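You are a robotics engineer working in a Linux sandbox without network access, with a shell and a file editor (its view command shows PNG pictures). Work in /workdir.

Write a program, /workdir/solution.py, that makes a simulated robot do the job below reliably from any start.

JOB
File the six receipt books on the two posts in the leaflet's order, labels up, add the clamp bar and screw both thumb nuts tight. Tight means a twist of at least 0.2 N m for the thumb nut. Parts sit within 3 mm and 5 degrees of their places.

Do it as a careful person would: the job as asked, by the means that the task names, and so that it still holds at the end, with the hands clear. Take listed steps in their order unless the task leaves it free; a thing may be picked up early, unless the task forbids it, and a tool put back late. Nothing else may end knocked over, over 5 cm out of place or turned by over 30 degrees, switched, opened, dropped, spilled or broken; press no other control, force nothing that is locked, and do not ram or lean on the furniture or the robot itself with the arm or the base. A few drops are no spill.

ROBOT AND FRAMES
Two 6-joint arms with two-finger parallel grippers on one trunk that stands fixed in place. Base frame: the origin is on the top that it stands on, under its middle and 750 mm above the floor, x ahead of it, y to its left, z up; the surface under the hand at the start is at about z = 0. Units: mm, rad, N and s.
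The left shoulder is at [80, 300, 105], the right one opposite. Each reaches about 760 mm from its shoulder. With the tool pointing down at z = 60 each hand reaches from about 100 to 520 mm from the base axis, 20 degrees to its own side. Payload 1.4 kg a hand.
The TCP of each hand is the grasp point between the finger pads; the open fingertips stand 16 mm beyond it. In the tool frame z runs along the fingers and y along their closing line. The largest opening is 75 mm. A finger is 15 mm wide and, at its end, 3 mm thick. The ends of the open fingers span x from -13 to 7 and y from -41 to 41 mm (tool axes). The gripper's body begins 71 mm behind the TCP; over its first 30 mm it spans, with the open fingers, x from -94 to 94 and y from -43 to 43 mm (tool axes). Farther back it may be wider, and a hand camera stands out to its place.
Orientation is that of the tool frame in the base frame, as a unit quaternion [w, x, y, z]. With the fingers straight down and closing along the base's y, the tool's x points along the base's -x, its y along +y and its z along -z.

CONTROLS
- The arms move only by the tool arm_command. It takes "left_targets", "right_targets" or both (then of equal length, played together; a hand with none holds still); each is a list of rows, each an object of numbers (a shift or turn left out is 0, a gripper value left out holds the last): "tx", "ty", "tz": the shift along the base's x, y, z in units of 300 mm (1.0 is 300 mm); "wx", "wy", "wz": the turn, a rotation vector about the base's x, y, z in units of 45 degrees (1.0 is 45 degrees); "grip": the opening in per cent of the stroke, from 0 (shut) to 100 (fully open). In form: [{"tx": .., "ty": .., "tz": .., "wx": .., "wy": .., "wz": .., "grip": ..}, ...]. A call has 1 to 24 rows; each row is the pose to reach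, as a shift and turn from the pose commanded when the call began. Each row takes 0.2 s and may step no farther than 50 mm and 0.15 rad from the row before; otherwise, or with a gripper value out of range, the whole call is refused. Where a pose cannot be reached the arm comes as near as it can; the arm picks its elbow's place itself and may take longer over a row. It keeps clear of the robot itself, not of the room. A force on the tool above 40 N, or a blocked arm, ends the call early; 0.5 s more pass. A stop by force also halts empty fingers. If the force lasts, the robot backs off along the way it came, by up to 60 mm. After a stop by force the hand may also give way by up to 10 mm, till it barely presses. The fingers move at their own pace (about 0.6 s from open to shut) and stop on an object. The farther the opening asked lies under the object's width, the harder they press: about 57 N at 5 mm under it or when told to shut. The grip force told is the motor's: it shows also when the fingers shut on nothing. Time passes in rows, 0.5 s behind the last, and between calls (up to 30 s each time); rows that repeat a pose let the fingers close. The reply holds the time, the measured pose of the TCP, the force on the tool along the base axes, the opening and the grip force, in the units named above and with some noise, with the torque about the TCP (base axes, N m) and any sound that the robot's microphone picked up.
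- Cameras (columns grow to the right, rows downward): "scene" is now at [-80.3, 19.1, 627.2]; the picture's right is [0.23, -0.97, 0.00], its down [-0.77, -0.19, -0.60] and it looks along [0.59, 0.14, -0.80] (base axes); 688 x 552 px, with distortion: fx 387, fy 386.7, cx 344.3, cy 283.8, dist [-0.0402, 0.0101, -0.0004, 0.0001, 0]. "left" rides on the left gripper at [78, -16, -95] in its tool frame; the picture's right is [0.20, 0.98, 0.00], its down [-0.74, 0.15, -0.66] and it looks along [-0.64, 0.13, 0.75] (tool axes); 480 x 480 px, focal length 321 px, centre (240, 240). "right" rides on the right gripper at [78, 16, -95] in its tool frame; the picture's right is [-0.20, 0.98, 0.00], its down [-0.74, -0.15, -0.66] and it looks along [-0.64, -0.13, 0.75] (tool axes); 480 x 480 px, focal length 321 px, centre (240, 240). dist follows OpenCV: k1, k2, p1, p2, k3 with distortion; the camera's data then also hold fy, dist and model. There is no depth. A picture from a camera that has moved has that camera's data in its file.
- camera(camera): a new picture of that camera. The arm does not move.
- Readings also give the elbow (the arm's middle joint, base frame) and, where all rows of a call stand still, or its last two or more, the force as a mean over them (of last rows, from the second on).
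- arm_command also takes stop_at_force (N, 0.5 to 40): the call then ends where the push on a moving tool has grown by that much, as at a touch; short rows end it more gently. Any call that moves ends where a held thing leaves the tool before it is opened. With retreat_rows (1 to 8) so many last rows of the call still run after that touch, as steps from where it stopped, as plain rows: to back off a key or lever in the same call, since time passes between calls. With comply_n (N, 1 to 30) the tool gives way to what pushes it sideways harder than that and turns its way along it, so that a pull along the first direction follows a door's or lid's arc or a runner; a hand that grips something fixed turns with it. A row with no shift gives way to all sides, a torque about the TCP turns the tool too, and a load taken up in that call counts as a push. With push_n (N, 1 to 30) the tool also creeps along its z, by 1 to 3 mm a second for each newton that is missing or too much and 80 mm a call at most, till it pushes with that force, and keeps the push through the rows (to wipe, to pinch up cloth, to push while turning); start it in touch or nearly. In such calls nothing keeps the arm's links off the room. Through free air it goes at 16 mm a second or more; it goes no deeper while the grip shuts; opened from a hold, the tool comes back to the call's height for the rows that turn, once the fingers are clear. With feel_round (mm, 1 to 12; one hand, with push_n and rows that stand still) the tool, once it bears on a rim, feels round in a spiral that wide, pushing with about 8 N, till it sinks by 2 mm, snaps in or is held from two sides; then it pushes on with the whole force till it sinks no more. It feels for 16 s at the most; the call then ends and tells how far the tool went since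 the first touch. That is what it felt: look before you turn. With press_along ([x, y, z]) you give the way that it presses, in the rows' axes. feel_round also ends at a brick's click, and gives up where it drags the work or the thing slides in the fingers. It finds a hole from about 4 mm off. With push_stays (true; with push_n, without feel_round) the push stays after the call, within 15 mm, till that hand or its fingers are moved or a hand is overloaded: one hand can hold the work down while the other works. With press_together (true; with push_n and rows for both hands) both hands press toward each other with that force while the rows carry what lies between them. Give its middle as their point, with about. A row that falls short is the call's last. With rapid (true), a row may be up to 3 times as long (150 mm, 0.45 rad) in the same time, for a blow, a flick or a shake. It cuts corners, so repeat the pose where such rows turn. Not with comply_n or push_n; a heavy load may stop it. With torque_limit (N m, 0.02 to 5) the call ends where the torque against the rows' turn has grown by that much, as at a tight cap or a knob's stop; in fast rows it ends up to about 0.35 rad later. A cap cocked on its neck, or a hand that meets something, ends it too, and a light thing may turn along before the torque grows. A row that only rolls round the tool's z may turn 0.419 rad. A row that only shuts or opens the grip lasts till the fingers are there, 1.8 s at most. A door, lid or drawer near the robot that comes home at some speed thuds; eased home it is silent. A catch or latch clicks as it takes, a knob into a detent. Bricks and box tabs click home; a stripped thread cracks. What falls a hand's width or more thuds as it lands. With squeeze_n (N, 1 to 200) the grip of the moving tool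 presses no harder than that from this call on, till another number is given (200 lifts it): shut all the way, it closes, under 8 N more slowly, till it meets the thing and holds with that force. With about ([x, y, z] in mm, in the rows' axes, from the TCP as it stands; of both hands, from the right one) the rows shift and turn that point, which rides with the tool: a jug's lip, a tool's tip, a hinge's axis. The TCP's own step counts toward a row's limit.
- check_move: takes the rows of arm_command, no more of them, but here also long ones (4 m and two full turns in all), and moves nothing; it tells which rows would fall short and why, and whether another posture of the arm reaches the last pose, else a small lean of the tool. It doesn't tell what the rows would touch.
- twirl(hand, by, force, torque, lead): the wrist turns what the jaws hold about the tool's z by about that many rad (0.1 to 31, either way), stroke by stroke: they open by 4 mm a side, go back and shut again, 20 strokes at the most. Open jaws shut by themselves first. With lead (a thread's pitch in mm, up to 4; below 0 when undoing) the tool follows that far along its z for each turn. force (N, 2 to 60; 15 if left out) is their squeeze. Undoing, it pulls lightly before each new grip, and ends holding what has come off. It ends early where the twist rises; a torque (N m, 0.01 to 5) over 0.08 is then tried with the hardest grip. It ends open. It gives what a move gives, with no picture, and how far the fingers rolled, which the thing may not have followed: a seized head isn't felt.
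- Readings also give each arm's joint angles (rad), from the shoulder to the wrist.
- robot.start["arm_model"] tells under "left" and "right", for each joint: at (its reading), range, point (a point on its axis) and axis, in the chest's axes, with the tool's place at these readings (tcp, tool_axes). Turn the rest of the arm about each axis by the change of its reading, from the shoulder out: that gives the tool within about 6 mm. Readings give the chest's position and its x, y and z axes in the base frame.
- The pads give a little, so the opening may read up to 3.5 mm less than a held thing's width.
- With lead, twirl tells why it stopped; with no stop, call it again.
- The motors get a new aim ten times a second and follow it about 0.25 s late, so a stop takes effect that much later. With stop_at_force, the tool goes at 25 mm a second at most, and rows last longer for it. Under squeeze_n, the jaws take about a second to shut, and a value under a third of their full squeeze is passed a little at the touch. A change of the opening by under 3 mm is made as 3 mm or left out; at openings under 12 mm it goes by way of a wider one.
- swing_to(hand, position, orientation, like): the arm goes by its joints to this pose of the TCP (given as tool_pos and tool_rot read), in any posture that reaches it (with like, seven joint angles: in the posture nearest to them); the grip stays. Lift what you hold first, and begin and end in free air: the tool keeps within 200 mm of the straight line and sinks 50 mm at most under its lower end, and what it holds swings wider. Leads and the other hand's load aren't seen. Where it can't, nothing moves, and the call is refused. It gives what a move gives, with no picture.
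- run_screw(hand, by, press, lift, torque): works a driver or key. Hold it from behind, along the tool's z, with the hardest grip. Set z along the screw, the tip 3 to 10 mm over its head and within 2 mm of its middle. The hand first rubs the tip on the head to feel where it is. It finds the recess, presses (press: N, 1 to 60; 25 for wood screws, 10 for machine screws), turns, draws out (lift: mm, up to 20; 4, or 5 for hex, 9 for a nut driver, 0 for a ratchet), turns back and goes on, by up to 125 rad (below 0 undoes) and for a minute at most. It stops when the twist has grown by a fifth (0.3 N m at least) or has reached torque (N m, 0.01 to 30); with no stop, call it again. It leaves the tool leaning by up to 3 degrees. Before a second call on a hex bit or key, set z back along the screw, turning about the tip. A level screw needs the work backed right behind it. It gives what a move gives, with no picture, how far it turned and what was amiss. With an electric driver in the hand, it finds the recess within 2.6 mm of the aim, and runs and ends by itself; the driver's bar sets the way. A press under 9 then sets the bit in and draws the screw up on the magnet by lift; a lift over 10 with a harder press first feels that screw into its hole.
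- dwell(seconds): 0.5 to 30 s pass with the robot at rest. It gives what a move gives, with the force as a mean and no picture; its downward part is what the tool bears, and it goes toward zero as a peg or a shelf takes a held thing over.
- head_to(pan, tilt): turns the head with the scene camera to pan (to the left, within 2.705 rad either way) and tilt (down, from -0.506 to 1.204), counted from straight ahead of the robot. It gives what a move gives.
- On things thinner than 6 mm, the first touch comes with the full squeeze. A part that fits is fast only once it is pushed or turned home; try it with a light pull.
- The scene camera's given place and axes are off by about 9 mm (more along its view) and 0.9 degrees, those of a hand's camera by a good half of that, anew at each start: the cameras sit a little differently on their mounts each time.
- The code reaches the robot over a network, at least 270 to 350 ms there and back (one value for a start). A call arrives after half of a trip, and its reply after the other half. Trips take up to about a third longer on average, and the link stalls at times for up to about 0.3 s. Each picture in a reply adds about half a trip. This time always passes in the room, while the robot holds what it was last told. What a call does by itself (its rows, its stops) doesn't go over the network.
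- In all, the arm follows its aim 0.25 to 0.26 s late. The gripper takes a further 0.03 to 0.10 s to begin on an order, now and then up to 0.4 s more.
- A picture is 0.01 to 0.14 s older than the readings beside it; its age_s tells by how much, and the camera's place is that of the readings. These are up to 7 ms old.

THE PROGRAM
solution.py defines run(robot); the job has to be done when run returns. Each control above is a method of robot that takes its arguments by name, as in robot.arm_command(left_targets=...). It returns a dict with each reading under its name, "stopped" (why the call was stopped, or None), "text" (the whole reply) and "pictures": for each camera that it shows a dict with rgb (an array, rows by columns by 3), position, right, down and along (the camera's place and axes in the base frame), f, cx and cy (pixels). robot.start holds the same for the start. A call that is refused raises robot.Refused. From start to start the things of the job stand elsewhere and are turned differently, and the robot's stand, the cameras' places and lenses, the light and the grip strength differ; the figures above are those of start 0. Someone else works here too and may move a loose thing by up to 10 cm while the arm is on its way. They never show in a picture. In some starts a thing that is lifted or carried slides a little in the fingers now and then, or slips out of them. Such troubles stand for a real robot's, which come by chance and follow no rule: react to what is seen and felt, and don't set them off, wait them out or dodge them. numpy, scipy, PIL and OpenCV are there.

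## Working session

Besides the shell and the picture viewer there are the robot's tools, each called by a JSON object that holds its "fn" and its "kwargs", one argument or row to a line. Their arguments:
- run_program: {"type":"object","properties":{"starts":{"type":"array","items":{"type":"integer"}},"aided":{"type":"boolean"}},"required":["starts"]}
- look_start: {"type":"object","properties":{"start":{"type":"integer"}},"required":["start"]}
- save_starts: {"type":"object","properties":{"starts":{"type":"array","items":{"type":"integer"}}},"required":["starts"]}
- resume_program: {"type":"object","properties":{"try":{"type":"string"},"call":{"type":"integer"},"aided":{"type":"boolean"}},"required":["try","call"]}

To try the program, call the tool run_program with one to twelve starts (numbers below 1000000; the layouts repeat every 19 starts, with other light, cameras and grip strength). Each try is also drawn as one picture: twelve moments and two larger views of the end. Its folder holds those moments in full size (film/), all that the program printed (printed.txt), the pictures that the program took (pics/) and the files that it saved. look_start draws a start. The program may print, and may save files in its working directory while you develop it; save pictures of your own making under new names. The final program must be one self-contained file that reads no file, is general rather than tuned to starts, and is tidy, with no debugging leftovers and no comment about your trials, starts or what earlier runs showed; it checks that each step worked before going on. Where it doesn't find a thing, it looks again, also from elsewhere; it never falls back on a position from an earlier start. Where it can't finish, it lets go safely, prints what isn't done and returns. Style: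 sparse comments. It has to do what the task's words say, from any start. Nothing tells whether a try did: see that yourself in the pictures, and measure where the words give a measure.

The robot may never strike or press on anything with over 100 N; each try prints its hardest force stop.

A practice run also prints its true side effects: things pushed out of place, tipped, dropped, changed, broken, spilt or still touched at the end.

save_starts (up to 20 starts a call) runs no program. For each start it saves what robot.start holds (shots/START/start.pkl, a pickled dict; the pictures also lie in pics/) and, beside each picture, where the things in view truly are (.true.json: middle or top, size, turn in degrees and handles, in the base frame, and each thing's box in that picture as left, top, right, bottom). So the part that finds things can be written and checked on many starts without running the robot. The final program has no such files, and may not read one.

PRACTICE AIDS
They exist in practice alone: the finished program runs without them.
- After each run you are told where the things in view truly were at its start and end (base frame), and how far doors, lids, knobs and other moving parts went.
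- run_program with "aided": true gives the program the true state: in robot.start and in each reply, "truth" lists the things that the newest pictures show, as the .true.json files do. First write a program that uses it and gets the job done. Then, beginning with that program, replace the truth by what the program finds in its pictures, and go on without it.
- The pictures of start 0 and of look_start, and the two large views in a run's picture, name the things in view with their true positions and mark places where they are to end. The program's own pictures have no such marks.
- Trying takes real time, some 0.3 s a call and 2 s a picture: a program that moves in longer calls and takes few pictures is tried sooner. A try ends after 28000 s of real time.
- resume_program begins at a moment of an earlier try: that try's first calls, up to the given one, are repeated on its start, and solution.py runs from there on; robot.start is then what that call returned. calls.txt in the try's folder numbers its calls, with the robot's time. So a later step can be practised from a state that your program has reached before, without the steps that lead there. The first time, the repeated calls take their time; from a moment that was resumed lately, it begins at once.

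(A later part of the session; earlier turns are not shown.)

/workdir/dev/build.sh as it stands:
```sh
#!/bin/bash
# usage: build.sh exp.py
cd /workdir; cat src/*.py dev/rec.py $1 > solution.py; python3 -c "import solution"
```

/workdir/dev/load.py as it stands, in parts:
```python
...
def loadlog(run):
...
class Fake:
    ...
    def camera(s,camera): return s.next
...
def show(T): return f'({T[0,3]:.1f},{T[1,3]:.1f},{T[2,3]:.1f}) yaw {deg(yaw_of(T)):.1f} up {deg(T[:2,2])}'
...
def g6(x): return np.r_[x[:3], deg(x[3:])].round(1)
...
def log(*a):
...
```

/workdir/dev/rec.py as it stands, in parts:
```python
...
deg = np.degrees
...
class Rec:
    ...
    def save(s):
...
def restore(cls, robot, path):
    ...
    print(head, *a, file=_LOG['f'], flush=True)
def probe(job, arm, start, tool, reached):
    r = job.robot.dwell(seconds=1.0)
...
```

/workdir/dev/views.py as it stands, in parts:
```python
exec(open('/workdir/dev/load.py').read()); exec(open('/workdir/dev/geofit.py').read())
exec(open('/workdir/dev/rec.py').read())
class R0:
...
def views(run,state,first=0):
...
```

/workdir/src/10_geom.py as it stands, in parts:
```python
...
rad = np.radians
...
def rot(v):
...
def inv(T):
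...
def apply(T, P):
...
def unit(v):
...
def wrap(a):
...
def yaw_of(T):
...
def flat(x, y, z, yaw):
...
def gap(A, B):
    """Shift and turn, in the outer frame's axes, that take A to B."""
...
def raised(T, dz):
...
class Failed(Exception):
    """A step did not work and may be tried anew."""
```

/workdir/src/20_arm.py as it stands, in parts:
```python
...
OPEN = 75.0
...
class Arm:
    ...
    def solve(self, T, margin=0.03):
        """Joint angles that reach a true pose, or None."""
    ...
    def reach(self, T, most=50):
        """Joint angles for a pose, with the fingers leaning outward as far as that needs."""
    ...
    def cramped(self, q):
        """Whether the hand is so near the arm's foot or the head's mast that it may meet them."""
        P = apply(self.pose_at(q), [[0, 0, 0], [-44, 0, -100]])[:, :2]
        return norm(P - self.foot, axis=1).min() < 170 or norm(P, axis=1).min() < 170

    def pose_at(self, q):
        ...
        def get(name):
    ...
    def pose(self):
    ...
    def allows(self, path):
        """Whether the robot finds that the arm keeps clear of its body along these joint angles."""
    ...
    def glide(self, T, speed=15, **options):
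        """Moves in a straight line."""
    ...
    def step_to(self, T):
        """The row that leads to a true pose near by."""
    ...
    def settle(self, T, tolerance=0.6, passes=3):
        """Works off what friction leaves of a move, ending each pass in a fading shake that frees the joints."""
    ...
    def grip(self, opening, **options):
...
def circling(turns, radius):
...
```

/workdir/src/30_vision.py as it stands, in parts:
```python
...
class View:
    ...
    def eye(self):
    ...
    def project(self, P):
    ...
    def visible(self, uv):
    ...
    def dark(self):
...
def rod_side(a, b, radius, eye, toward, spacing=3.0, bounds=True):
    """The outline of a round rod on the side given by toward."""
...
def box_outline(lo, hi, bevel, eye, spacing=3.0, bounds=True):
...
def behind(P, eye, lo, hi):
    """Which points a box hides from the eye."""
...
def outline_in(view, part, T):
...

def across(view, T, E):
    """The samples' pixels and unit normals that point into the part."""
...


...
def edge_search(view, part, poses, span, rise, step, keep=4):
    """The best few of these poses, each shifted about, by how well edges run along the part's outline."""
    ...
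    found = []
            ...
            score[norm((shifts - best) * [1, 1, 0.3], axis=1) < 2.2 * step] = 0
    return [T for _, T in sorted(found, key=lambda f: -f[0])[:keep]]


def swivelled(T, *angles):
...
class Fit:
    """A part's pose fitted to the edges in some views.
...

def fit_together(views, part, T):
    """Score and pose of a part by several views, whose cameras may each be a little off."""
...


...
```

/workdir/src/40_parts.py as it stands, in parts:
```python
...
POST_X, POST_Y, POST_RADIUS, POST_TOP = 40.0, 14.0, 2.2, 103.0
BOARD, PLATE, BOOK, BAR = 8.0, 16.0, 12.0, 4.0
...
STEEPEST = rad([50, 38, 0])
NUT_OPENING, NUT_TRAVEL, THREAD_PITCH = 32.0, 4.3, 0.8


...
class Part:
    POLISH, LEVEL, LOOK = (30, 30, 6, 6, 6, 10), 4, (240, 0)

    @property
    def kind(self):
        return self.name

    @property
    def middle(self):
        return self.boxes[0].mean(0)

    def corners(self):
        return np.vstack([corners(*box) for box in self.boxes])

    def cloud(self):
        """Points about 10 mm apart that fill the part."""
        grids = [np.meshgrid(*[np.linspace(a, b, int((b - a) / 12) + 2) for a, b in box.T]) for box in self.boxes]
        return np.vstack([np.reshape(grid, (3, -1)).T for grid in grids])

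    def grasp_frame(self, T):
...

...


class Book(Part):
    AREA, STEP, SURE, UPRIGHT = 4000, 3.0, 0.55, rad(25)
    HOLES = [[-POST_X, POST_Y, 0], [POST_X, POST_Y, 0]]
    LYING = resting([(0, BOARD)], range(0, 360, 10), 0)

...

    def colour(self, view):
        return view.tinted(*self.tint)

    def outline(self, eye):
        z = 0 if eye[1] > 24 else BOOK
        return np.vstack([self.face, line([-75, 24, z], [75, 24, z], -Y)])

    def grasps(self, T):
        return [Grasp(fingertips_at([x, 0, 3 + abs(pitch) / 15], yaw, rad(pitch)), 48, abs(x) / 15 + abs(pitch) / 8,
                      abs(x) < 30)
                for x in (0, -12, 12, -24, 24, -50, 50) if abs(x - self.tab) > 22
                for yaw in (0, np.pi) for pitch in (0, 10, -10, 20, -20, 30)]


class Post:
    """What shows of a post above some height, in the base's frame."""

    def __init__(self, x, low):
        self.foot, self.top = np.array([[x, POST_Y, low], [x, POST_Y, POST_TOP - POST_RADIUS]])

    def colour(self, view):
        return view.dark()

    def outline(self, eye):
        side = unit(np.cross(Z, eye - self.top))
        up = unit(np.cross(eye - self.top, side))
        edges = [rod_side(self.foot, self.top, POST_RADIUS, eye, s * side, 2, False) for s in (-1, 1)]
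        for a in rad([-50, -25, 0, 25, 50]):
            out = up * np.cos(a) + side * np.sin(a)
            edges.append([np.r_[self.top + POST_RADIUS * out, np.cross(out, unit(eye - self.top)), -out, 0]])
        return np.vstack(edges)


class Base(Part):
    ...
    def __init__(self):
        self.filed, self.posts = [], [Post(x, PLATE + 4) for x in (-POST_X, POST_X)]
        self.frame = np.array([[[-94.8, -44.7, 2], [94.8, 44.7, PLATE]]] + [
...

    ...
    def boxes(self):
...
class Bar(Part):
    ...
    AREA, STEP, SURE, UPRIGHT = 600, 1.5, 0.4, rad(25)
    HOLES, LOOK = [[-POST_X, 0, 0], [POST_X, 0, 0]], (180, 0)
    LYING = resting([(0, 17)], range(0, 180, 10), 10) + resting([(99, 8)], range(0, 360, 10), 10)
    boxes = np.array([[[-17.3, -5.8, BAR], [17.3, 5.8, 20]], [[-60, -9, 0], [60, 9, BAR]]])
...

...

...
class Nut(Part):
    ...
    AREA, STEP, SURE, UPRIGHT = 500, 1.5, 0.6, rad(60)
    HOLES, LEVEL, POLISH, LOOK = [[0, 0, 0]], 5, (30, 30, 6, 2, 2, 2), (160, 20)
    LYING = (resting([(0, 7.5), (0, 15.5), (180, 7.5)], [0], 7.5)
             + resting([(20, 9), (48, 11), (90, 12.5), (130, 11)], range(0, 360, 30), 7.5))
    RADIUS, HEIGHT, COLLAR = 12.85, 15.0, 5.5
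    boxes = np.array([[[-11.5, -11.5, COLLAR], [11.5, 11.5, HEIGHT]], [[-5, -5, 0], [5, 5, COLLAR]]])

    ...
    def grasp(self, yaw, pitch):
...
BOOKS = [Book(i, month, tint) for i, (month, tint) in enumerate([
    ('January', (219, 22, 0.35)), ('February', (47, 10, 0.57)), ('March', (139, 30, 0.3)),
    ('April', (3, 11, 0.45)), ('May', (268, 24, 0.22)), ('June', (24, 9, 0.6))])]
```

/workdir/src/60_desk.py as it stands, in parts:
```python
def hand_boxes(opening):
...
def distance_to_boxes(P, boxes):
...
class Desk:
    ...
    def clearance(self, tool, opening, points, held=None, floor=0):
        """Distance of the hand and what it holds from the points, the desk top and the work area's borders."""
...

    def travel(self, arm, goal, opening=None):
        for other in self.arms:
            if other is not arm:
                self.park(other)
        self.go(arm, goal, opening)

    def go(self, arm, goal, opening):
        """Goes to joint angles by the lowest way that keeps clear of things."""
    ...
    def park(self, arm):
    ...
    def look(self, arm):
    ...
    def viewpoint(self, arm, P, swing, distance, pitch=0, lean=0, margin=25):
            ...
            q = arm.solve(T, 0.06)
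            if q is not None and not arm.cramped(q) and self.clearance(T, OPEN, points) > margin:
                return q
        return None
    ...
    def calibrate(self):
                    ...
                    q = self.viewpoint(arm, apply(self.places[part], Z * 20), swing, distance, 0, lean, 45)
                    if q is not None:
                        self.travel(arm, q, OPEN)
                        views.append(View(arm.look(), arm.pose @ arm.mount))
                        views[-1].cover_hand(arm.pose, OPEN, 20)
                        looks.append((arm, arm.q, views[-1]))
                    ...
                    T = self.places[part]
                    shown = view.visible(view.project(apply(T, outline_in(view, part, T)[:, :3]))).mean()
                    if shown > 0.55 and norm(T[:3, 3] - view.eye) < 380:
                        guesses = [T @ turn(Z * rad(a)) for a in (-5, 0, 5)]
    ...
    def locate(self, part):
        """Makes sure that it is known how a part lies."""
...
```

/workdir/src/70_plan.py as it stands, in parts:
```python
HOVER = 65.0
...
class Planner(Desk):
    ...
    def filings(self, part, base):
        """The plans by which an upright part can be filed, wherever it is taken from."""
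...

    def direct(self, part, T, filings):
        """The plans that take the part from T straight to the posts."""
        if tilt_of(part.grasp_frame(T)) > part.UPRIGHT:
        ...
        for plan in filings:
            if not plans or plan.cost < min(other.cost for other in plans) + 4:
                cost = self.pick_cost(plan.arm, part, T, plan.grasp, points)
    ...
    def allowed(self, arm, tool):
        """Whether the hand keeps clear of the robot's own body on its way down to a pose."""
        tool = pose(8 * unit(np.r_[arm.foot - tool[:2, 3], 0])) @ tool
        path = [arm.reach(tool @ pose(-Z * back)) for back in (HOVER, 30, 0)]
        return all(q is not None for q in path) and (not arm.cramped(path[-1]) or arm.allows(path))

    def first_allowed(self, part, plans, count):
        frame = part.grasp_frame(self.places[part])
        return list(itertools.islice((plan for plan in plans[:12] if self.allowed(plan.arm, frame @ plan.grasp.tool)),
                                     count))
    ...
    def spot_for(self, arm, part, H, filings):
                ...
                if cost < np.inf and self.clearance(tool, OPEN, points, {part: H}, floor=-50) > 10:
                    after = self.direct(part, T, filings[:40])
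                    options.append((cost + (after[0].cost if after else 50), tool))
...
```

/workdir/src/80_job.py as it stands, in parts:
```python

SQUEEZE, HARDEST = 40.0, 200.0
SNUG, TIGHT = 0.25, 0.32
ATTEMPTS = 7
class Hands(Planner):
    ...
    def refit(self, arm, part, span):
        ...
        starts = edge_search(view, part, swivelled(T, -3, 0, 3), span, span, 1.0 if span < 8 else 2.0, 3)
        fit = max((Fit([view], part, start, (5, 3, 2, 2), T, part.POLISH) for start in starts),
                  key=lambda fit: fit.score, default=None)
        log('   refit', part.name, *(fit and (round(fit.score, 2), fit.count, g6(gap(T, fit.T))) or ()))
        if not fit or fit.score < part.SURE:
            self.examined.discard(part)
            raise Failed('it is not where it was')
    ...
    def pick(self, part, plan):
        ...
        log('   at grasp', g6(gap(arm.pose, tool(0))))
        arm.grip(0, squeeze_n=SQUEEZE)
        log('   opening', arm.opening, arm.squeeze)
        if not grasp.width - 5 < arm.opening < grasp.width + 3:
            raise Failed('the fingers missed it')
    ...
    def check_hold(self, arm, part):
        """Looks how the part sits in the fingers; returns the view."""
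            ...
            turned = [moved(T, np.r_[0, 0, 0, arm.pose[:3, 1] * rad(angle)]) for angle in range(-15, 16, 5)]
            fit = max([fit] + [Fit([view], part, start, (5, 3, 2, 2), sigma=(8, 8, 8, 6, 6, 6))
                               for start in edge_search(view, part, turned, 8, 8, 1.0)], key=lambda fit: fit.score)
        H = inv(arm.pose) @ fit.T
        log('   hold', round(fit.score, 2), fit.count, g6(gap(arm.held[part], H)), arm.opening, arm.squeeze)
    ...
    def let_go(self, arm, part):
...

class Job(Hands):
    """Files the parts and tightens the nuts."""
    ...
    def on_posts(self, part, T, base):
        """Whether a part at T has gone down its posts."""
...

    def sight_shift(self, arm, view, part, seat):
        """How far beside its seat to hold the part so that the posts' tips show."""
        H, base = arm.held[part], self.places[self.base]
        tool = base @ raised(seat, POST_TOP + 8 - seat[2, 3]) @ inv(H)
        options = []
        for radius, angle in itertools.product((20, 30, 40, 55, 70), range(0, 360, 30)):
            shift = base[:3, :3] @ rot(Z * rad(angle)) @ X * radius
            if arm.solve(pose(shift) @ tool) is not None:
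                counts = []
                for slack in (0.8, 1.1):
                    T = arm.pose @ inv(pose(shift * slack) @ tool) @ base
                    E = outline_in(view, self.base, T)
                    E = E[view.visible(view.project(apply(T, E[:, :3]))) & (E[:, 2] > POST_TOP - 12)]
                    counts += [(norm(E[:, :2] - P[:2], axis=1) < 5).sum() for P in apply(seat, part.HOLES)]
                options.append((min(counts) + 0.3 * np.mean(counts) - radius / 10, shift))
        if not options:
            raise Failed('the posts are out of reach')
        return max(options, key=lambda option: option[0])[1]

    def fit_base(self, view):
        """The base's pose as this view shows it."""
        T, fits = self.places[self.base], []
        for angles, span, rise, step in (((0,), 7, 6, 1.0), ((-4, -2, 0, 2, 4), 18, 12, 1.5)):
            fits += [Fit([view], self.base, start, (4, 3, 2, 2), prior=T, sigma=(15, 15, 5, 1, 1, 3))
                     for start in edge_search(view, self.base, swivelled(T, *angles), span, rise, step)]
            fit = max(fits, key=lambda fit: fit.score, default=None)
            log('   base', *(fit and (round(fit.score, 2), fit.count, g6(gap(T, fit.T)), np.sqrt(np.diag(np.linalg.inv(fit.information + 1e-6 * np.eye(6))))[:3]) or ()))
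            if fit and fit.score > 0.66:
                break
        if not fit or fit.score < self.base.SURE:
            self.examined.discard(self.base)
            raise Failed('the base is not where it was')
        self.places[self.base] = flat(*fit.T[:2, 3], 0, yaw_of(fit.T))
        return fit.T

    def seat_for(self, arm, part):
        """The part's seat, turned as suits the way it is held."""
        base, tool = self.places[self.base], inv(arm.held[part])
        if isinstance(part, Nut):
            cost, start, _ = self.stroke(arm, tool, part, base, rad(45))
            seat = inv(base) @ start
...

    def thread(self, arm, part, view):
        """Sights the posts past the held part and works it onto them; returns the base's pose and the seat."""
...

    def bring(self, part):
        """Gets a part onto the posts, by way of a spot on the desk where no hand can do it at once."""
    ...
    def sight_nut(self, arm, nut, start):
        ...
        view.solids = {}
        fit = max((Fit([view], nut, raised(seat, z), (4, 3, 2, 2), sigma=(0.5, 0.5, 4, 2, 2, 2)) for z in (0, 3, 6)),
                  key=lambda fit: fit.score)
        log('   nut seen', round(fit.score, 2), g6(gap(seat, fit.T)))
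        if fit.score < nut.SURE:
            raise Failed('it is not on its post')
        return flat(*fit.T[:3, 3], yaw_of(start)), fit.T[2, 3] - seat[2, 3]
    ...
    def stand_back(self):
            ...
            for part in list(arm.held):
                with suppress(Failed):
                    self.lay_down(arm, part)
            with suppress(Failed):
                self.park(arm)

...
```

```bash
cd /workdir; python3 - <<'E'
import re
def sub(path, old, new, count=1):
    s=open(path).read(); assert old in s, (path, old); open(path,'w').write(s.replace(old,new,count))
sub('src/20_arm.py','''        """Whether the hand is so near the arm's foot or the head's mast that it may meet them."""
        P = apply(self.pose_at(q), [[0, 0, 0], [-44, 0, -100]])[:, :2]
        return norm(P - self.foot, axis=1).min() < 170 or norm(P, axis=1).min() < 170
''','''        """Whether the hand is so near an arm's foot or the head's mast that it may meet them."""
        P = apply(self.pose_at(q), [[0, 0, 0], [-44, 0, -100]])[:, :2]
        return any(norm(P - self.foot * [1, side] * abs(side), axis=1).min() < 170 for side in (-1, 0, 1))
''')
sub('src/40_parts.py','''                      abs(x) < 30)
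                for x in (0, -12, 12, -24, 24, -50, 50) if abs(x - self.tab) > 22
''','''                      abs(x) < 45)
                for x in (0, -16, 16, -28, 28, -40, 40, -55, 55) if abs(x - self.tab) > 27
''')
sub('src/40_parts.py','RADIUS, HEIGHT, COLLAR = 12.85, 15.0, 5.5','RADIUS, HEIGHT, COLLAR = 12.6, 15.0, 4.85')
sub('src/40_parts.py','''    POLISH, LEVEL, LOOK = (30, 30, 6, 6, 6, 10), 4, (240, 0)
''','''    POLISH, LEVEL, LOOK, SQUEEZE = (30, 30, 6, 6, 6, 10), 4, (240, 0), 40.0
''')
sub('src/40_parts.py','''    HOLES = [[-POST_X, POST_Y, 0], [POST_X, POST_Y, 0]]
''','''    HOLES, PLAY = [[-POST_X, POST_Y, 0], [POST_X, POST_Y, 0]], 1.8
''')
sub('src/40_parts.py','''    HOLES, LOOK = [[-POST_X, 0, 0], [POST_X, 0, 0]], (180, 0)
''','''    HOLES, PLAY, LOOK = [[-POST_X, 0, 0], [POST_X, 0, 0]], 1.4, (180, 0)
''')
sub('src/40_parts.py','''    HOLES, LEVEL, POLISH, LOOK = [[0, 0, 0]], 5, (30, 30, 6, 2, 2, 2), (160, 20)
''','''    HOLES, PLAY = [[0, 0, 0]], 1.1
    POLISH, LEVEL, LOOK, SQUEEZE = (30, 30, 6, 2, 2, 2), 5, (160, 20), HARDEST
''')
sub('src/40_parts.py','''NUT_OPENING, NUT_TRAVEL, THREAD_PITCH = 32.0, 4.3, 0.8
''','''NUT_OPENING, NUT_TRAVEL, THREAD_PITCH, HARDEST = 32.0, 4.3, 0.8, 200.0
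''')
sub('src/40_parts.py','''class Post:
    """What shows of a post above some height, in the base's frame."""

    def __init__(self, x, low):
        self.foot, self.top = np.array([[x, POST_Y, low], [x, POST_Y, POST_TOP - POST_RADIUS]])

    def colour(self, view):
        return view.dark()

    def outline(self, eye):
        side = unit(np.cross(Z, eye - self.top))
        up = unit(np.cross(eye - self.top, side))
        edges = [rod_side(self.foot, self.top, POST_RADIUS, eye, s * side, 2, False) for s in (-1, 1)]
        for a in rad([-50, -25, 0, 25, 50]):
            out = up * np.cos(a) + side * np.sin(a)
            edges.append([np.r_[self.top + POST_RADIUS * out, np.cross(out, unit(eye - self.top)), -out, 0]])
        return np.vstack(edges)
''','''class Posts:
    """What shows of the posts, in the base's frame."""

    def __init__(self, base):
        self.base, self.colour = base, base.colour

    def outline(self, eye):
        edges = []
        for x in (-POST_X, POST_X):
            foot, top = np.array([[x, POST_Y, PLATE + 4], [x, POST_Y, POST_TOP - POST_RADIUS]])
            side = unit(np.cross(Z, eye - top))
            up = unit(np.cross(eye - top, side))
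            edges += [rod_side(foot, top, POST_RADIUS, eye, s * side, 2, False) for s in (-1, 1)]
            for a in rad([-50, -25, 0, 25, 50]):
                out = up * np.cos(a) + side * np.sin(a)
                edges.append([np.r_[top + POST_RADIUS * out, np.cross(out, unit(eye - top)), -out, 0]])
        return self.base.uncovered(np.vstack(edges), eye)
''')
sub('src/40_parts.py',"self.filed, self.posts = [], [Post(x, PLATE + 4) for x in (-POST_X, POST_X)]","self.filed, self.posts = [], Posts(self)")
sub('src/40_parts.py','''    def colour(self, view):
        return view.dark()

    def outline(self, eye):
        E = np.vstack([box_outline(*self.frame[0], 2, eye, 4)] + [post.outline(eye) for post in self.posts])
        for lo, hi in self.boxes[3:]:
            E = E[~behind(E[:, :3], eye, lo - 1.5, hi + 1.5)]
        return E
''','''    @property
    def marks(self):
        """The things to sight the base by, best first, with their poses on it."""
        return [(part, part.seats[0]) for part in self.filed if isinstance(part, Book)][-1:] + [(self, np.eye(4))]

    def colour(self, view):
        return view.dark()

    def uncovered(self, E, eye):
        for lo, hi in self.boxes[3:]:
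            E = E[~behind(E[:, :3], eye, lo - 1.5, hi + 1.5)]
        return E

    def outline(self, eye):
        return np.vstack([self.uncovered(box_outline(*self.frame[0], 2, eye, 4), eye), self.posts.outline(eye)])
''')
sub('src/30_vision.py','''def across(view, T, E):''','''def shown(view, part, T):
    """The points of the part's outline that the view shows, in the part's frame."""
    P = outline_in(view, part, T)[:, :3]
    return P[view.visible(view.project(apply(T, P)))]


def across(view, T, E):''')
sub('src/30_vision.py','''def fit_together(''','''def best_fit(view, part, starts, prior, sigma):
    return max((Fit([view], part, T, (5, 3, 2, 2), prior, sigma) for T in starts), key=lambda fit: fit.score)


def fit_together(''')
sub('src/30_vision.py','''    return [T for _, T in sorted(found, key=lambda f: -f[0])[:keep]]
''','''    return [T for _, T in sorted(found, key=lambda f: -f[0])[:keep]] or poses[:1]
''')
sub('src/60_desk.py','''                    shown = view.visible(view.project(apply(T, outline_in(view, part, T)[:, :3]))).mean()
                    if shown > 0.55 and norm(T[:3, 3] - view.eye) < 380:''','''                    share = len(shown(view, part, T)) / len(outline_in(view, part, T))
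                    if share > 0.55 and norm(T[:3, 3] - view.eye) < 380:''')
sub('src/60_desk.py','''    def travel(self, arm, goal, opening=None):
        for other in self.arms:
            if other is not arm:
                self.park(other)
        self.go(arm, goal, opening)
''','''    def make_room(self, arm):
        for other in self.arms:
            if other is not arm:
                self.park(other)

    def permits(self, arm, path):
        """Whether the hand keeps clear of the robot's own body on a way that ends near it."""
        if not arm.cramped(path[-1]):
            return True
        self.make_room(arm)
        return arm.allows(path)

    def travel(self, arm, goal, opening=None):
        self.make_room(arm)
        self.go(arm, goal, opening)
''')
sub('src/60_desk.py','''            if q is not None and not arm.cramped(q) and self.clearance(T, OPEN, points) > margin:
''','''            if q is not None and self.clearance(T, OPEN, points) > margin and self.permits(arm, [q]):
''')
sub('src/60_desk.py','''                if q is not None:
                    self.travel(arm, q, None if arm.held else OPEN)
                    views.append(self.look(arm))
''','''                with suppress(Failed):
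                    self.travel(arm, q, None if arm.held else OPEN)
                    views.append(self.look(arm))
''')
sub('src/70_plan.py','''    def direct(self, part, T, filings):
        """The plans that take the part from T straight to the posts."""''','''    def direct(self, part, T, filings, leeway=np.inf):
        """The plans that take the part from T straight to the posts."""''')
sub('src/70_plan.py','min(other.cost for other in plans) + 4:','min(other.cost for other in plans) + leeway:')
sub('src/70_plan.py','after = self.direct(part, T, filings[:40])','after = self.direct(part, T, filings[:40], 0)')
sub('src/70_plan.py','''        """Whether the hand keeps clear of the robot's own body on its way down to a pose."""
        tool = pose(8 * unit(np.r_[arm.foot - tool[:2, 3], 0])) @ tool
        path = [arm.reach(tool @ pose(-Z * back)) for back in (HOVER, 30, 0)]
        return all(q is not None for q in path) and (not arm.cramped(path[-1]) or arm.allows(path))
''','''        """Whether the hand can go down to a pose, with a margin toward the arm's foot."""
        tool = pose(7 * unit(np.r_[arm.foot - tool[:2, 3], 0])) @ tool
        path = [arm.reach(tool @ pose(-Z * back)) for back in (HOVER, 30, 0)]
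        return all(q is not None for q in path) and self.permits(arm, path)
''')
sub('src/70_plan.py','plans[:12]','plans[:90]')

s=open('src/80_job.py').read()
s=s.replace('SQUEEZE, HARDEST = 40.0, 200.0\n','')
s=s.replace('''        fit = max((Fit([view], part, start, (5, 3, 2, 2), T, part.POLISH) for start in starts),
                  key=lambda fit: fit.score, default=None)
''','''        fit = best_fit(view, part, starts, T, part.POLISH)
''').replace('''        if not fit or fit.score < part.SURE:
            self.examined.discard(part)''','''        if fit.score < part.SURE:
            self.examined.discard(part)''')
s=s.replace('squeeze_n=SQUEEZE','squeeze_n=part.SQUEEZE').replace('grasp.width - 5 < arm.opening < grasp.width + 3','grasp.width - 5 < arm.opening < grasp.width + 6')
s=s.replace('''            fit = max([fit] + [Fit([view], part, start, (5, 3, 2, 2), sigma=(8, 8, 8, 6, 6, 6))
                               for start in edge_search(view, part, turned, 8, 8, 1.0)], key=lambda fit: fit.score)
''','''            fit = best_fit(view, part, [fit.T] + edge_search(view, part, turned, 8, 8, 1.0), None, (8, 8, 8, 6, 6, 6))
''')
a=s.index('    def sight_shift'); b=s.index('    def seat_for')
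s=s[:a]+'''    def sight_shift(self, arm, view, part, seat):
        """How far beside its seat to hold the part so that the posts' tips and much of the stack show."""
        H, base = arm.held[part], self.places[self.base]
        tool = base @ raised(seat, POST_TOP + 10 - seat[2, 3]) @ inv(H)
        mark, place = self.base.marks[0]
        options = []
        for radius, angle in itertools.product((10, 20, 30, 40, 55, 70), range(0, 360, 30)):
            way = base[:3, :3] @ rot(Z * rad(angle)) @ X
            if arm.solve(pose(way * radius) @ tool) is not None:
                merits = []
                for slack in (-5, 5):
                    T = arm.pose @ inv(pose(way * (radius + slack)) @ tool) @ base
                    P = shown(view, self.base.posts, T)
                    tips = [(norm(P - [x, y, POST_TOP], axis=1) < 12).sum() for x, y, _ in apply(seat, part.HOLES)]
                    merits.append(0.5 * min(tips) + 0.3 * np.mean(tips) + min(len(shown(view, mark, T @ place)), 120) / 6)
                options.append((min(merits) - radius / 10, way * radius))
        if not options:
            raise Failed('the posts are out of reach')
        return max(options, key=lambda option: option[0])[1]

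    def fit_base(self, view):
        """The base's pose as this view shows it."""
        base, held, found = self.places[self.base], view.solids, []
        view.solids = {**{part: base @ part.seats[0] for part in self.base.filed[len(BOOKS):]}, **held}
        for (angles, *box), (mark, place) in itertools.product([((0,), 7, 6, 1.0), ((-4, -2, 0, 2, 4), 18, 12, 1.5)],
                                                               self.base.marks):
            starts = edge_search(view, mark, swivelled(base @ place, *angles), *box)
            fit = best_fit(view, mark, starts, base @ place, (15, 15, 5, 0.8, 0.8, 3))
            found.append((fit.score * min(1, fit.count / 50), fit.T @ inv(place)))
            log('   base', mark.name, round(fit.score, 2), fit.count, g6(gap(base, found[-1][1])), np.sqrt(np.diag(np.linalg.inv(fit.information + 1e-6 * np.eye(6))))[:3])
            if found[-1][0] > 0.66:
                break
        score, T = max(found, key=lambda f: f[0])
        if score < self.base.SURE:
            self.examined.discard(self.base)
            raise Failed('the base is not where it was')
        view.solids = held
        fit = Fit([view], self.base.posts, T, (3, 2, 2), sigma=(0.8, 0.8, 0.5, 0.1, 0.1, 0.6))
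        log('   posts', round(fit.score, 2), fit.count, g6(gap(T, fit.T)))
        self.places[self.base] = flat(*fit.T[:2, 3], 0, yaw_of(fit.T))
        return fit.T

'''+s[b:]
a=s.index('    def thread'); b=s.index('    def bring')
s=s[:a]+'''    def peck(self, arm, part, goal, sight, hunt):
        """Lowers the part onto the posts' tips here and there till it sinks in; tells whether it did.

        goal is the part's pose with its holes at the tips, sight the camera's line of sight."""
        def tool(z):
            return raised(goal, z) @ inv(arm.held[part])

        along = unit(sight * [1, 1, 0])
        axes, height = np.array([along, np.cross(Z, along)]), None
        here = hunt.best(height, sight)
        arm.settle(pose(here @ axes) @ tool(5), 0.5)
        down, rows = arm.step_to(pose(here @ axes) @ tool(-9)), [np.zeros(6)]
        for _ in range(5):
            rows += [rows[-1] + down * min(k / 8, 1) + circling(k / 4, part.PLAY * min(k / 4, 1, (13 - k) / 3))
                     for k in range(1, 14)]
            stopped = arm.rows(rows[1:])
            if stopped:
                raise Failed(stopped)
            off = apply(arm.pose @ arm.held[part], part.HOLES) - apply(goal, part.HOLES)
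            log('      peck', here, axes @ off.mean(0), off[:, 2], g6(gap(goal, arm.pose @ arm.held[part]))[3:], arm.force)
            if off[:, 2].max() < -3.3:
                return True
            landed, height = axes @ off.mean(0), off[:, 2].mean() if height is None else height
            hunt.missed(landed)
            start, here = 0.6 * landed + 0.4 * here, hunt.best(height, sight)
            down = down * [0, 0, 1, 0, 0, 0]
            shift = np.r_[(here - start) @ axes, 0, 0, 0]
            rows = [-down * k / 3 for k in range(4)] + [shift - down + circling(k / 4, 2 - k / 3) for k in range(7)]
        arm.rows([-down * k / 3 for k in range(1, 5)])
        return False

    def thread(self, arm, part, view):
        """Sights the posts past the held part and works it onto them; returns the base's pose and the seat."""
        hunt = Hunt(part.PLAY)
        for _ in range(4):
            seat = self.seat_for(arm, part)
            tips = raised(seat, POST_TOP - seat[2, 3])
            beside = pose(self.sight_shift(arm, view, part, seat)) @ self.places[self.base] @ tips @ inv(arm.held[part])
            log('   shift', beside[:3, 3] - (self.places[self.base] @ tips @ inv(arm.held[part]))[:3, 3])
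            self.travel(arm, arm.reach(raised(beside, 22)))
            arm.settle(raised(beside, 10), passes=1)
            view = self.check_hold(arm, part)
            base = self.fit_base(view)
            sunk = self.peck(arm, part, base @ tips, unit(apply(base @ tips, part.HOLES).mean(0) - view.eye), hunt)
            view = self.check_hold(arm, part)
            if sunk:
                if isinstance(part, Nut):
                    base = self.fit_base(view)
                off = apply(inv(base @ tips) @ arm.pose @ arm.held[part], part.HOLES) - part.HOLES
                log('      sunk', *off)
                if off[:, 2].max() < -2.8 and norm(off[:, :2], axis=1).max() < 5.5:
                    return base, seat
            arm.glide(raised(arm.pose, POST_TOP + 20 - (arm.pose @ arm.held[part])[2, 3]), 8)
            view = self.check_hold(arm, part)
            hunt.doubt()
        raise Failed('it does not go onto the posts')

    def put_on(self, arm, part, view):
        """Files a held part, and looks whether it sits."""
        base, seat = self.thread(arm, part, view)
        tool = base @ seat @ inv(arm.held[part])
        if isinstance(part, Nut):
            arm.rows(self.arc(arm, raised(base @ seat, NUT_TRAVEL), inv(arm.held[part]), 0, rad(45), 0.07))
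            log('   nut turned', show(inv(base) @ arm.pose @ arm.held[part]), arm.force)
        else:
            posts = apply(base, [[x, POST_Y, POST_TOP] for x in (-POST_X, POST_X)])
            tool = raised(tool, -2)
            while distance_to_boxes(apply(inv(tool), posts), hand_boxes(OPEN)[-1:]) < 3:
                tool = raised(tool, 1)
            arm.glide(tool, 7)
            log('   down', g6(gap(seat, inv(base) @ arm.pose @ arm.held[part])), arm.force)
            if arm.pose[2, 3] > tool[2, 3] + 6:
                arm.rows([circling(k / 5, min(2, k / 2, (16 - k) / 2)) for k in range(17)])
                log('   shaken', g6(gap(seat, inv(base) @ arm.pose @ arm.held[part])), arm.force)
        self.let_go(arm, part)
        arm.glide(raised(arm.pose, max(22, POST_TOP + 12 - self.last_seen[part][2])))
        view = self.look(arm)
        view.solids = {self.base: base}
        fit = best_fit(view, part, edge_search(view, part, [base @ seat], 3, 6, 1.0, 3), None, (3, 3, 4, 4, 4, 4))
        log('   seated', round(fit.score, 2), g6(gap(seat, inv(base) @ fit.T)))
        if fit.score < part.SURE or not self.on_posts(part, fit.T, base):
            raise Failed('it does not sit')

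'''+s[b:]
s=s.replace('''        fit = max((Fit([view], nut, raised(seat, z), (4, 3, 2, 2), sigma=(0.5, 0.5, 4, 2, 2, 2)) for z in (0, 3, 6)),
                  key=lambda fit: fit.score)
''','''        fit = best_fit(view, nut, [raised(seat, z) for z in (0, 3, 6)], None, (0.5, 0.5, 4, 2, 2, 2))
''').replace('''        if fit.score < nut.SURE:
            raise Failed('it is not on its post')''','''        if fit.score < 0.5:
            raise Failed('it is not on its post')''')
s=s.replace('''class Job(Hands):''','''class Hunt:
    """The odds of where the posts' tips truly are, along and across the line of sight from where they were seen."""

    SPOTS = np.array(list(itertools.product(np.arange(-7, 7.1, 0.5), np.arange(-5, 5.1, 0.5))))

    def __init__(self, play):
        self.play, self.unsearched = play, np.ones(len(self.SPOTS))

    def near(self, spot):
        return np.exp(-0.5 * (norm(self.SPOTS - spot, axis=-1) / self.play) ** 2)

    def missed(self, spot):
        self.unsearched *= 1 - 0.9 * self.near(spot)

    def doubt(self):
        self.unsearched **= 0.7

    def best(self, height, sight):
        """The likeliest spot. An error along the line of sight also shows in the height of the touch."""
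        odds = self.unsearched * (1 + ((self.SPOTS / [2.0, 1.0]) ** 2).sum(1) / 5) ** -3.5
        if height is not None:
            odds = odds / (1 + (height + 0.5 - self.SPOTS[:, 0] * sight[2] / norm(sight[:2])) ** 2 / 4) ** 2
        return self.SPOTS[(self.near(self.SPOTS[:, None]) @ odds).argmax()]


class Job(Hands):''')
open('src/80_job.py','w').write(s)
E
cat > /tmp/h1.py <<'E'
exec(open('/workdir/dev/load.py').read())
for play,h in((1.1,0),(1.1,2),(1.8,0),(1.8,3)):
    H=Hunt(play); s=np.array([.8,0,-.6]); out=[]; hh=None
    for k in range(20):
        p=H.best(hh,s); out.append(tuple(p.tolist())); H.missed(p); hh=h
        if k%5==4: H.doubt()
    print(play,h,out)
E
python3 /tmp/h1.py
```

```text
1.1 0 [(0.0, 0.0), (-1.0, 0.0), (0.5, 0.0), (-2.0, 0.0), (0.0, -1.5), (0.0, 1.0), (1.5, 0.0), (-2.0, -0.5), (-1.5, 1.5), (-0.5, -2.0), (1.0, 0.5), (-2.0, 0.0), (1.5, -1.0), (-0.5, 2.0), (-1.5, -2.0), (-0.5, 0.0), (2.0, 0.5), (-3.0, 0.5), (0.5, -2.0), (0.0, 2.5)]
1.1 2 [(0.0, 0.0), (-2.5, 0.0), (-2.5, 0.0), (-1.5, 0.0), (-4.0, 0.0), (-1.0, 0.0), (-3.0, -1.5), (-3.0, 1.5), (0.5, 0.0), (-1.5, -2.0), (-2.0, 1.5), (-4.0, -0.5), (0.5, 0.0), (-4.0, 1.5), (-2.5, -2.0), (-1.0, 0.5), (-3.5, -0.5), (0.5, -1.0), (-2.0, 2.5), (1.5, 1.0)]
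1.8 0 [(0.0, 0.0), (-1.0, 0.0), (0.0, 0.0), (-1.0, 0.0), (1.5, 0.0), (-1.5, 0.0), (1.0, 0.0), (-2.5, 0.0), (0.0, -2.5), (-0.5, 2.5), (2.0, 0.0), (-2.5, -0.5), (-0.5, 2.5), (-0.5, -2.5), (3.0, 0.0), (-2.0, 0.5), (1.0, 0.0), (-3.5, -0.5), (0.5, 3.0), (0.0, -3.0)]
1.8 3 [(0.0, 0.0), (-3.5, 0.0), (-3.5, 0.0), (-2.5, 0.0), (-4.5, 0.0), (-1.0, 0.0), (-4.5, 1.0), (-4.0, -2.5), (1.0, 0.0), (-3.5, 2.5), (-1.5, -0.5), (-5.0, -1.0), (1.0, 0.5), (-4.5, 2.5), (-3.5, -3.0), (-1.5, 0.5), (-5.5, 0.0), (1.5, -0.5), (-3.0, 3.0), (-3.0, -2.5)]
```

```bash
cd /workdir; python3 - <<'E'
def sub(path, old, new, count=1):
    s=open(path).read(); assert old in s, (path, old); open(path,'w').write(s.replace(old,new,count))
p='src/80_job.py'
sub(p,'''                if off[:, 2].max() < -2.8 and norm(off[:, :2], axis=1).max() < 5.5:''','''                if off[:, 2].max() < -2.8 and norm(off[:, :2], axis=1).max() < 4 * part.PLAY:''')
sub(p,'''        tool = base @ seat @ inv(arm.held[part])
        if isinstance(part, Nut):
            arm.rows(self.arc(arm, raised(base @ seat, NUT_TRAVEL), inv(arm.held[part]), 0, rad(45), 0.07))
''','''        T, tool = arm.pose @ arm.held[part], inv(arm.held[part])
        if isinstance(part, Nut):
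            arm.rows(self.arc(arm, T, tool, 0, rad(45), 0.07))
''')
sub(p,'''            tool = raised(tool, -2)
            while''','''            tool = pose(np.r_[gap(base @ seat, T)[:2], -2]) @ base @ seat @ tool
            while''')
s=open('dev/rec.py').read()
s=s[:s.index('def probe')]+'''def true_nut(job, arm, start):
    r = job.robot.camera(camera=arm.side)
    t = [t for t in r.get('truth', []) if t['name'] == 'thumb nut' and norm(np.array(t['centre'][:2]) - start[:2, 3]) < 15]
    return (t[0]['yaw'], t[0]['centre'][2]) if t else None
PROBE = False
def probe(job, arm, start, tool, reached):
    if not PROBE: return
    log('      PROBE before', true_nut(job, arm, start))
    arm.grip(NUT_OPENING)
    if reached > 0.05: arm.rows(job.arc(arm, start, tool, reached, 0, 0.14))
    arm.settle(start @ tool, 0.7, 2); arm.grip(0, squeeze_n=HARDEST)
    log('      PROBE gripped', true_nut(job, arm, start), arm.reply[f'{arm.side}_ft_torque'], arm.opening)
    for k in range(5):
        rows = job.arc(arm, start, tool, rad(6 * k), rad(6 * k + 6), 0.03)
        arm.rows(rows + rows[-1:] * 3)
        log('      PROBE', 6 * k + 6, round(deg(wrap(yaw_of(start) - yaw_of(arm.pose @ inv(tool)))), 1), true_nut(job, arm, start), arm.reply[f'{arm.side}_ft_torque'])
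'''
open('dev/rec.py','w').write(s)
E
python3 - <<'E'
exec(open('/workdir/dev/load.py').read())
st,log=loadlog('022_start121')
n,k,r=log[400]; print(n,list(r.keys()),list(r['pictures']),r['text'][-300:]); print([t for t in r['truth'] if 'nut' in t['name']])
for i in range(330,434):
    n,k,r=log[i]
    if r.get('stopped') or i%10==0: print(i,n,[(t['yaw'],t['centre'][2]) for t in r.get('truth',[]) if 'nut' in t['name']],r.get('right_ft_torque'),r.get('stopped'))
E
sed -n 215,250p runs/022_start121/debug.txt | cut -c1-200
```

```text
dwell ['stopped', 'text', 'time', 'left_tool_pos', 'left_tool_rot', 'left_wrist_force', 'left_mean force', 'left_ft_torque', 'left_opening', 'left_grasp_force', 'left_joint angles', 'left_elbow', 'right_tool_pos', 'right_tool_rot', 'right_wrist_force', 'right_mean force', 'right_ft_torque', 'right_opening', 'right_grasp_force', 'right_joint angles', 'right_elbow', 'chest position', 'chest axes', 'head pan, tilt', 'truth', 'pictures'] [] orque: [-0.01, -0.05, 0.01]
right_opening: 33.8
right_grasp_force: 0.0
right_joint angles: [0.482, 0.513, 0.0, 1.171, 0.932, 1.286, -0.408]
right_elbow: [193.1, -231.0, 335.2]
chest position: [0.0, 0.0, 104.9]
chest axes: [[1.0, 0.0, 0.0], [0.0, 1.0, 0.0], [0.0, 0.0, 1.0]]
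head pan, tilt: [0.0, 1.0]
[{'name': 'thumb nut', 'centre': [477.0, -38.0, 99.0], 'size': [25.0, 25.0, 15.0], 'yaw': -132.0, 'tilt': 0, 'foot_top_z': [91.0, 106.0]}, {'name': 'thumb nut', 'centre': [503.0, -332.0, 16.0], 'size': [25.0, 25.0, 15.0], 'yaw': -96.0, 'tilt': 0, 'foot_top_z': [8.0, 23.0]}]
330 arm_command [(-59.0, 104.0), (-96.0, 16.0)] [0.06, -0.03, 0.01] None
340 arm_command [(94.0, 103.0), (-96.0, 16.0)] [0.03, 0.02, -0.03] None
350 arm_command [(38.0, 102.0), (-96.0, 16.0)] [0.05, -0.1, 0.0] None
360 arm_command [(-130.0, 101.0), (-96.0, 16.0)] [0.05, -0.14, 0.0] None
370 arm_command [(81.0, 100.0), (-96.0, 16.0)] [0.04, -0.04, 0.01] None
380 arm_command [(126.0, 99.0), (-96.0, 16.0)] [0.03, 0.06, 0.06] None
383 arm_command [(-83.0, 99.0), (-96.0, 16.0)] [-0.02, -0.04, 0.1] stopped in row 14 (right hand): the torque grew by the amount asked; the commanded pose is now the measured one
389 arm_command [(-105.0, 99.0), (-96.0, 16.0)] [0.05, 0.24, 0.06] stopped in row 13 (right hand): the torque grew by the amount asked; the commanded pose is now the measured one
390 arm_command [(-105.0, 99.0), (-96.0, 16.0)] [-0.01, 0.02, -0.01] None
395 arm_command [(-132.0, 99.0), (-96.0, 16.0)] [0.01, 0.18, 0.05] stopped in row 12 (right hand): the torque grew by the amount asked; the commanded pose is now the measured one
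400 dwell [(-132.0, 99.0), (-96.0, 16.0)] [-0.01, -0.05, 0.01] None
410 arm_command [(-132.0, 99.0), (-96.0, 16.0)] [-0.07, 0.1, -0.02] None
418 arm_command [(-133.0, 99.0), (-96.0, 16.0)] [0.26, -0.12, -0.1] stopped in row 3 (right hand): the torque grew by the amount asked; the commanded pose is now the measured one
420 arm_command [(-133.0, 99.0), (-96.0, 16.0)] [-0.08, 0.02, -0.04] None
424 arm_command [(-135.0, 99.0), (-96.0, 16.0)] [0.22, -0.11, -0.04] stopped in row 8 (right hand): the torque grew by the amount asked; the commanded pose is now the measured one
429 arm_command [(-136.0, 99.0), (-96.0, 16.0)] [0.14, 0.1, 0.0] stopped in row 8 (right hand): the torque grew by the amount asked; the commanded pose is now the measured one
430 dwell [(-136.0, 99.0), (-96.0, 16.0)] [0.07, -0.05, 0.0] None
 354  878.8       stroke 0 105.0 [ 0.9 -2.8  3.7] [5.1 5.6 2.2] [-0.26, 0.19, 0.03] 22.3 50.9 None
 356  886.4       stroke 0 105.0 [ 0.8 -2.   1.7] [-0.8 -1.6  2. ] [0.02, -0.03, 0.06] 23.6 50.9 None
 358  893.6       stroke 0 104.6 [ 1.3 -2.2  2.7] [-4.7 -5.3  0. ] [-0.13, 0.08, 0.06] 24.2 50.6 None
 360  901.0       stroke 0 104.6 [ 0.5 -2.   2.8] [-7.5 -7.2  0.2] [-0.08, 0.13, 0.1] 22.6 50.8 None
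 362  908.5       stroke 0 105.1 [ 1.5 -3.1  3.3] [7.1 5.9 2.6] [-0.1, 0.08, -0.04] 23.6 51.1 None
 364  916.3       stroke 0 104.8 [ 1.5 -2.4  2.1] [-7.7 -7.9 -0.2] [-0.07, 0.04, 0.13] 24.2 50.8 None
 366  924.2       stroke 0 105.0 [ 1.  -2.3  2.5] [-7.4 -6.6 -0.2] [0.05, -0.05, 0.08] 22.6 51.6 None
 368  931.8       stroke 0 105.0 [ 0.6 -2.5  2.4] [-11.2 -10.5  -0.2] [0.01, -0.18, 0.13] 22.6 50.7 None
 370  940.0       stroke 0 105.0 [ 0.9 -2.1  2.3] [-5.5 -5.4  1.2] [0.04, -0.03, 0.01] 23.9 51.1 None
 372  947.4       stroke 0 104.7 [ 0.9 -2.1  3.2] [ 1.9 -0.5  0.3] [-0.14, 0.16, 0.13] 24.2 51.2 None
 374  954.6       stroke 0 105.1 [ 1.7 -2.4  2.3] [ -9.6 -12.1   0.5] [0.16, -0.17, 0.14] 22.6 50.8 None
 376  962.7       stroke 0 104.9 [ 0.7 -2.1  2.5] [ -9.2 -10.3   0. ] [0.17, 0.01, 0.12] 23.6 50.6 None
 382  980.5       stroke 0 104.4 [ 0.7 -1.9  2.6] [ -9.7 -10.4  -0.6] [0.1, -0.12, 0.22] 24.2 50.7 None
 384  990.3       stroke 0 102.8 [ 1.2 -2.6  3.5] [ 0.  -0.9 -0.4] [-0.02, -0.04, 0.1] 22.6 50.8 stopped in row 14 (right hand): the torque grew by the amount asked; t
 390 1007.0       stroke 2 33.3 [0.2 0.5 1.5] [ 0.4 -0.3  0. ] [0.05, 0.24, 0.06] 22.6 51.1 stopped in row 13 (right hand): the torque grew by the amount asked; t
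 396 1022.0       stroke 2 28.5 [ 0.7 -0.4  0.2] [4.8 2.5 0.1] [0.01, 0.18, 0.05] 23.9 50.9 stopped in row 12 (right hand): the torque grew by the amount asked; t
 397 1023.8       PROBE [0.02, 0.05, 0.07] [0.9, 1.1, 1.3]
 400 1026.6    base 0.76 20 [ 2.6  1.1 -1.4 -0.3  0.8 -0.4] [1.77 2.24 3.51]
 400 1026.6    nut seen 0.57 [-0.4 -0.2  0.   0.  -1.   0. ]
 400 1026.6 FAILED first thumb nut it is not on its post
 410 1049.2    examine first thumb nut [478.66 -33.31  92.  ] 
        0.83 (477.4,-34.1,91.1) yaw 118.8 up [0.47 0.86] 
        0.81 (475.7,-37.5,93.5) yaw -5.5 up [ 2.   -1.05] 
        0.81 (476.5,-36.5,92.5) yaw 4.4 up [0.86 0.34] 
        0.81 (476.6,-36.5,92.5) yaw 180.0 up [0.87 0.34]
 410 1049.2 screw first thumb nut 6.21827737599075 right [ 0.57  0.   -0.82] 105.0
 412 1056.2    base 0.89 19 [-2.  -1.   1.1 -0.1 -0.5  0.3] [ 0.33 11.93  2.96]
 412 1056.2    nut seen 0.87 [ 2.  -0.9 -1.5  0.4  1.6 -0. ]
 419 1070.5       stroke 0 14.9 [-0.3  1.2 -2. ] [-6.6 -3.2 -0.9] [0.26, -0.12, -0.1] 22.6 51.1 stopped in row 3 (right hand): the torque grew by the amount asked; th
 425 1083.2       stroke 2 17.8 [-0.8  0.5  0.8] [-3.1 -1.   0.2] [0.22, -0.11, -0.04] 22.3 51.4 stopped in row 8 (right hand): the torque grew by the amount asked; th
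 430 1093.2       stroke 2 18.9 [-0.4  0.8 -0.7] [-5.1 -2.6 -0.8] [0.14, 0.1, 0.0] 22.6 51.0 stopped in row 8 (right hand): the torque grew by the amount asked; th
 431 1095.0       PROBE [0.07, -0.05, 0.0] [-1.2, -0.8, -0.8]
 434 1097.8    base 0.96 19 [-1.  -0.4  1.2 -0.   0.4  0.3] [ 0.81 20.96  3.16]
 434 1097.8    nut seen 0.63 [ 0.5 -0.4 -0.8 -0.2  0.5  0. ]
 434 1097.8 CHECKPOINT 434 first thumb nut
 438 1106.5    examine second thumb nut [ 506.98 -333.5    14.  ] 
```

```bash
cd /workdir; ls runs/01[789]*/state* runs/02[01]*/state* 2>/dev/null; sed -i 's/^    if not PROBE: return/    if len(job.base.filed) < PROBE_FROM: return/; s/^PROBE = False/PROBE_FROM = 8/' dev/rec.py
cat > /tmp/exp.py <<'E'
PROBE_FROM = 0
def run(robot):
    robot = Rec(robot)
    try:
        job = restore(Job, robot, '/workdir/runs/017_start28/state_253.pkl')
        for part in job.nuts[::-1]:
            job.locate(job.base); job.bring(part); job.base.filed.append(part)
        log('END')
    except Exception:
        log(traceback.format_exc())
    finally:
        robot.save()
E
dev/build.sh /tmp/exp.py
```

```text
runs/017_start28/state_253.pkl
runs/018_start28/state_355.pkl
runs/018_start28/state_362.pkl
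runs/018_start28/state_366.pkl
runs/018_start28/state_394.pkl
runs/019_start28/state_464.pkl
```

{"fn": "resume_program", "kwargs": {
  "try": "017_start28",
  "call": 253,
  "aided": true
}}

```text
start 28: the program ran to its end; ended at 711 s after 64 calls; force stops 0; side effects: none; picture: runs/024_start28/film.png
truly, at the start (base frame, mm): post file base middle [318.0, 107.0, 51.0], turned -3.0 degrees; january receipt book middle [310.0, -156.0, 14.0], turned -79.0 degrees; february receipt book middle [355.0, 367.0, 14.0], turned 101.0 degrees; march receipt book middle [160.0, 254.0, 14.0], turned -88.0 degrees; april receipt book middle [226.0, -169.0, 14.0], turned -82.0 degrees; may receipt book middle [237.0, 317.0, 14.0], turned 95.0 degrees; june receipt book middle [392.0, -144.0, 14.0], turned -83.0 degrees; clamp bar middle [440.0, 350.0, 18.0], turned -90.0 degrees; thumb nut middle [445.0, -275.0, 8.0], turned 33.0 degrees; thumb nut middle [463.0, -97.0, 16.0], turned 84.0 degrees; left receipt board middle [310.0, 350.0, 4.0], turned -90.0 degrees; ballpoint pen middle [271.0, -320.0, 4.0], turned -172.0 degrees; right receipt board middle [327.0, -154.0, 4.0], turned -81.0 degrees; tape roll middle [655.0, 385.0, 24.0], turned 180.0 degrees; receipt file leaflet middle [633.0, 108.0, 133.0], turned -88.0 degrees; file cover middle [519.0, -591.0, 44.0], turned to -0.0 degrees (shut 0.0, open 178.0)
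truly, at the end (base frame, mm): post file base middle [318.0, 107.0, 51.0], turned -3.0 degrees; january receipt book middle [317.0, 105.0, 22.0], turned -3.0 degrees; february receipt book middle [318.0, 104.0, 34.0], turned -3.0 degrees; march receipt book middle [318.0, 104.0, 46.0], turned -3.0 degrees; april receipt book middle [318.0, 105.0, 58.0], turned -3.0 degrees; may receipt book middle [318.0, 104.0, 70.0], turned -3.0 degrees; june receipt book middle [318.0, 104.0, 82.0], turned -3.0 degrees; clamp bar middle [318.0, 120.0, 98.0], turned 178.0 degrees; thumb nut middle [445.0, -275.0, 8.0], turned 33.0 degrees; thumb nut middle [358.0, 119.0, 104.0], turned 122.0 degrees; ballpoint pen middle [271.0, -320.0, 4.0], turned -172.0 degrees; left receipt board middle [310.0, 350.0, 4.0], turned -90.0 degrees; file cover middle [426.0, -666.0, 119.0], turned to -0.0 degrees (shut 0.0, open 178.0); lever arch file middle [425.0, -665.0, 83.0], turned -144.0 degrees; file cover middle [519.0, -591.0, 44.0], turned to -0.0 degrees (shut 0.0, open 178.0); lever arch file middle [520.0, -590.0, 23.0], turned 138.0 degrees
truly, parts that move: file cover turns from 0 (shut) to 178 (open) degrees: -0 at the start, -0 to -0 on the way, -0 at the end; file cover turns from 0 (shut) to 178 (open) degrees: -0 at the start, -0 to -0 on the way, -0 at the end; file cover turns from 0 (shut) to 178 (open) degrees: -0 at the start, -0 to -0 on the way, -0 at the end
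```

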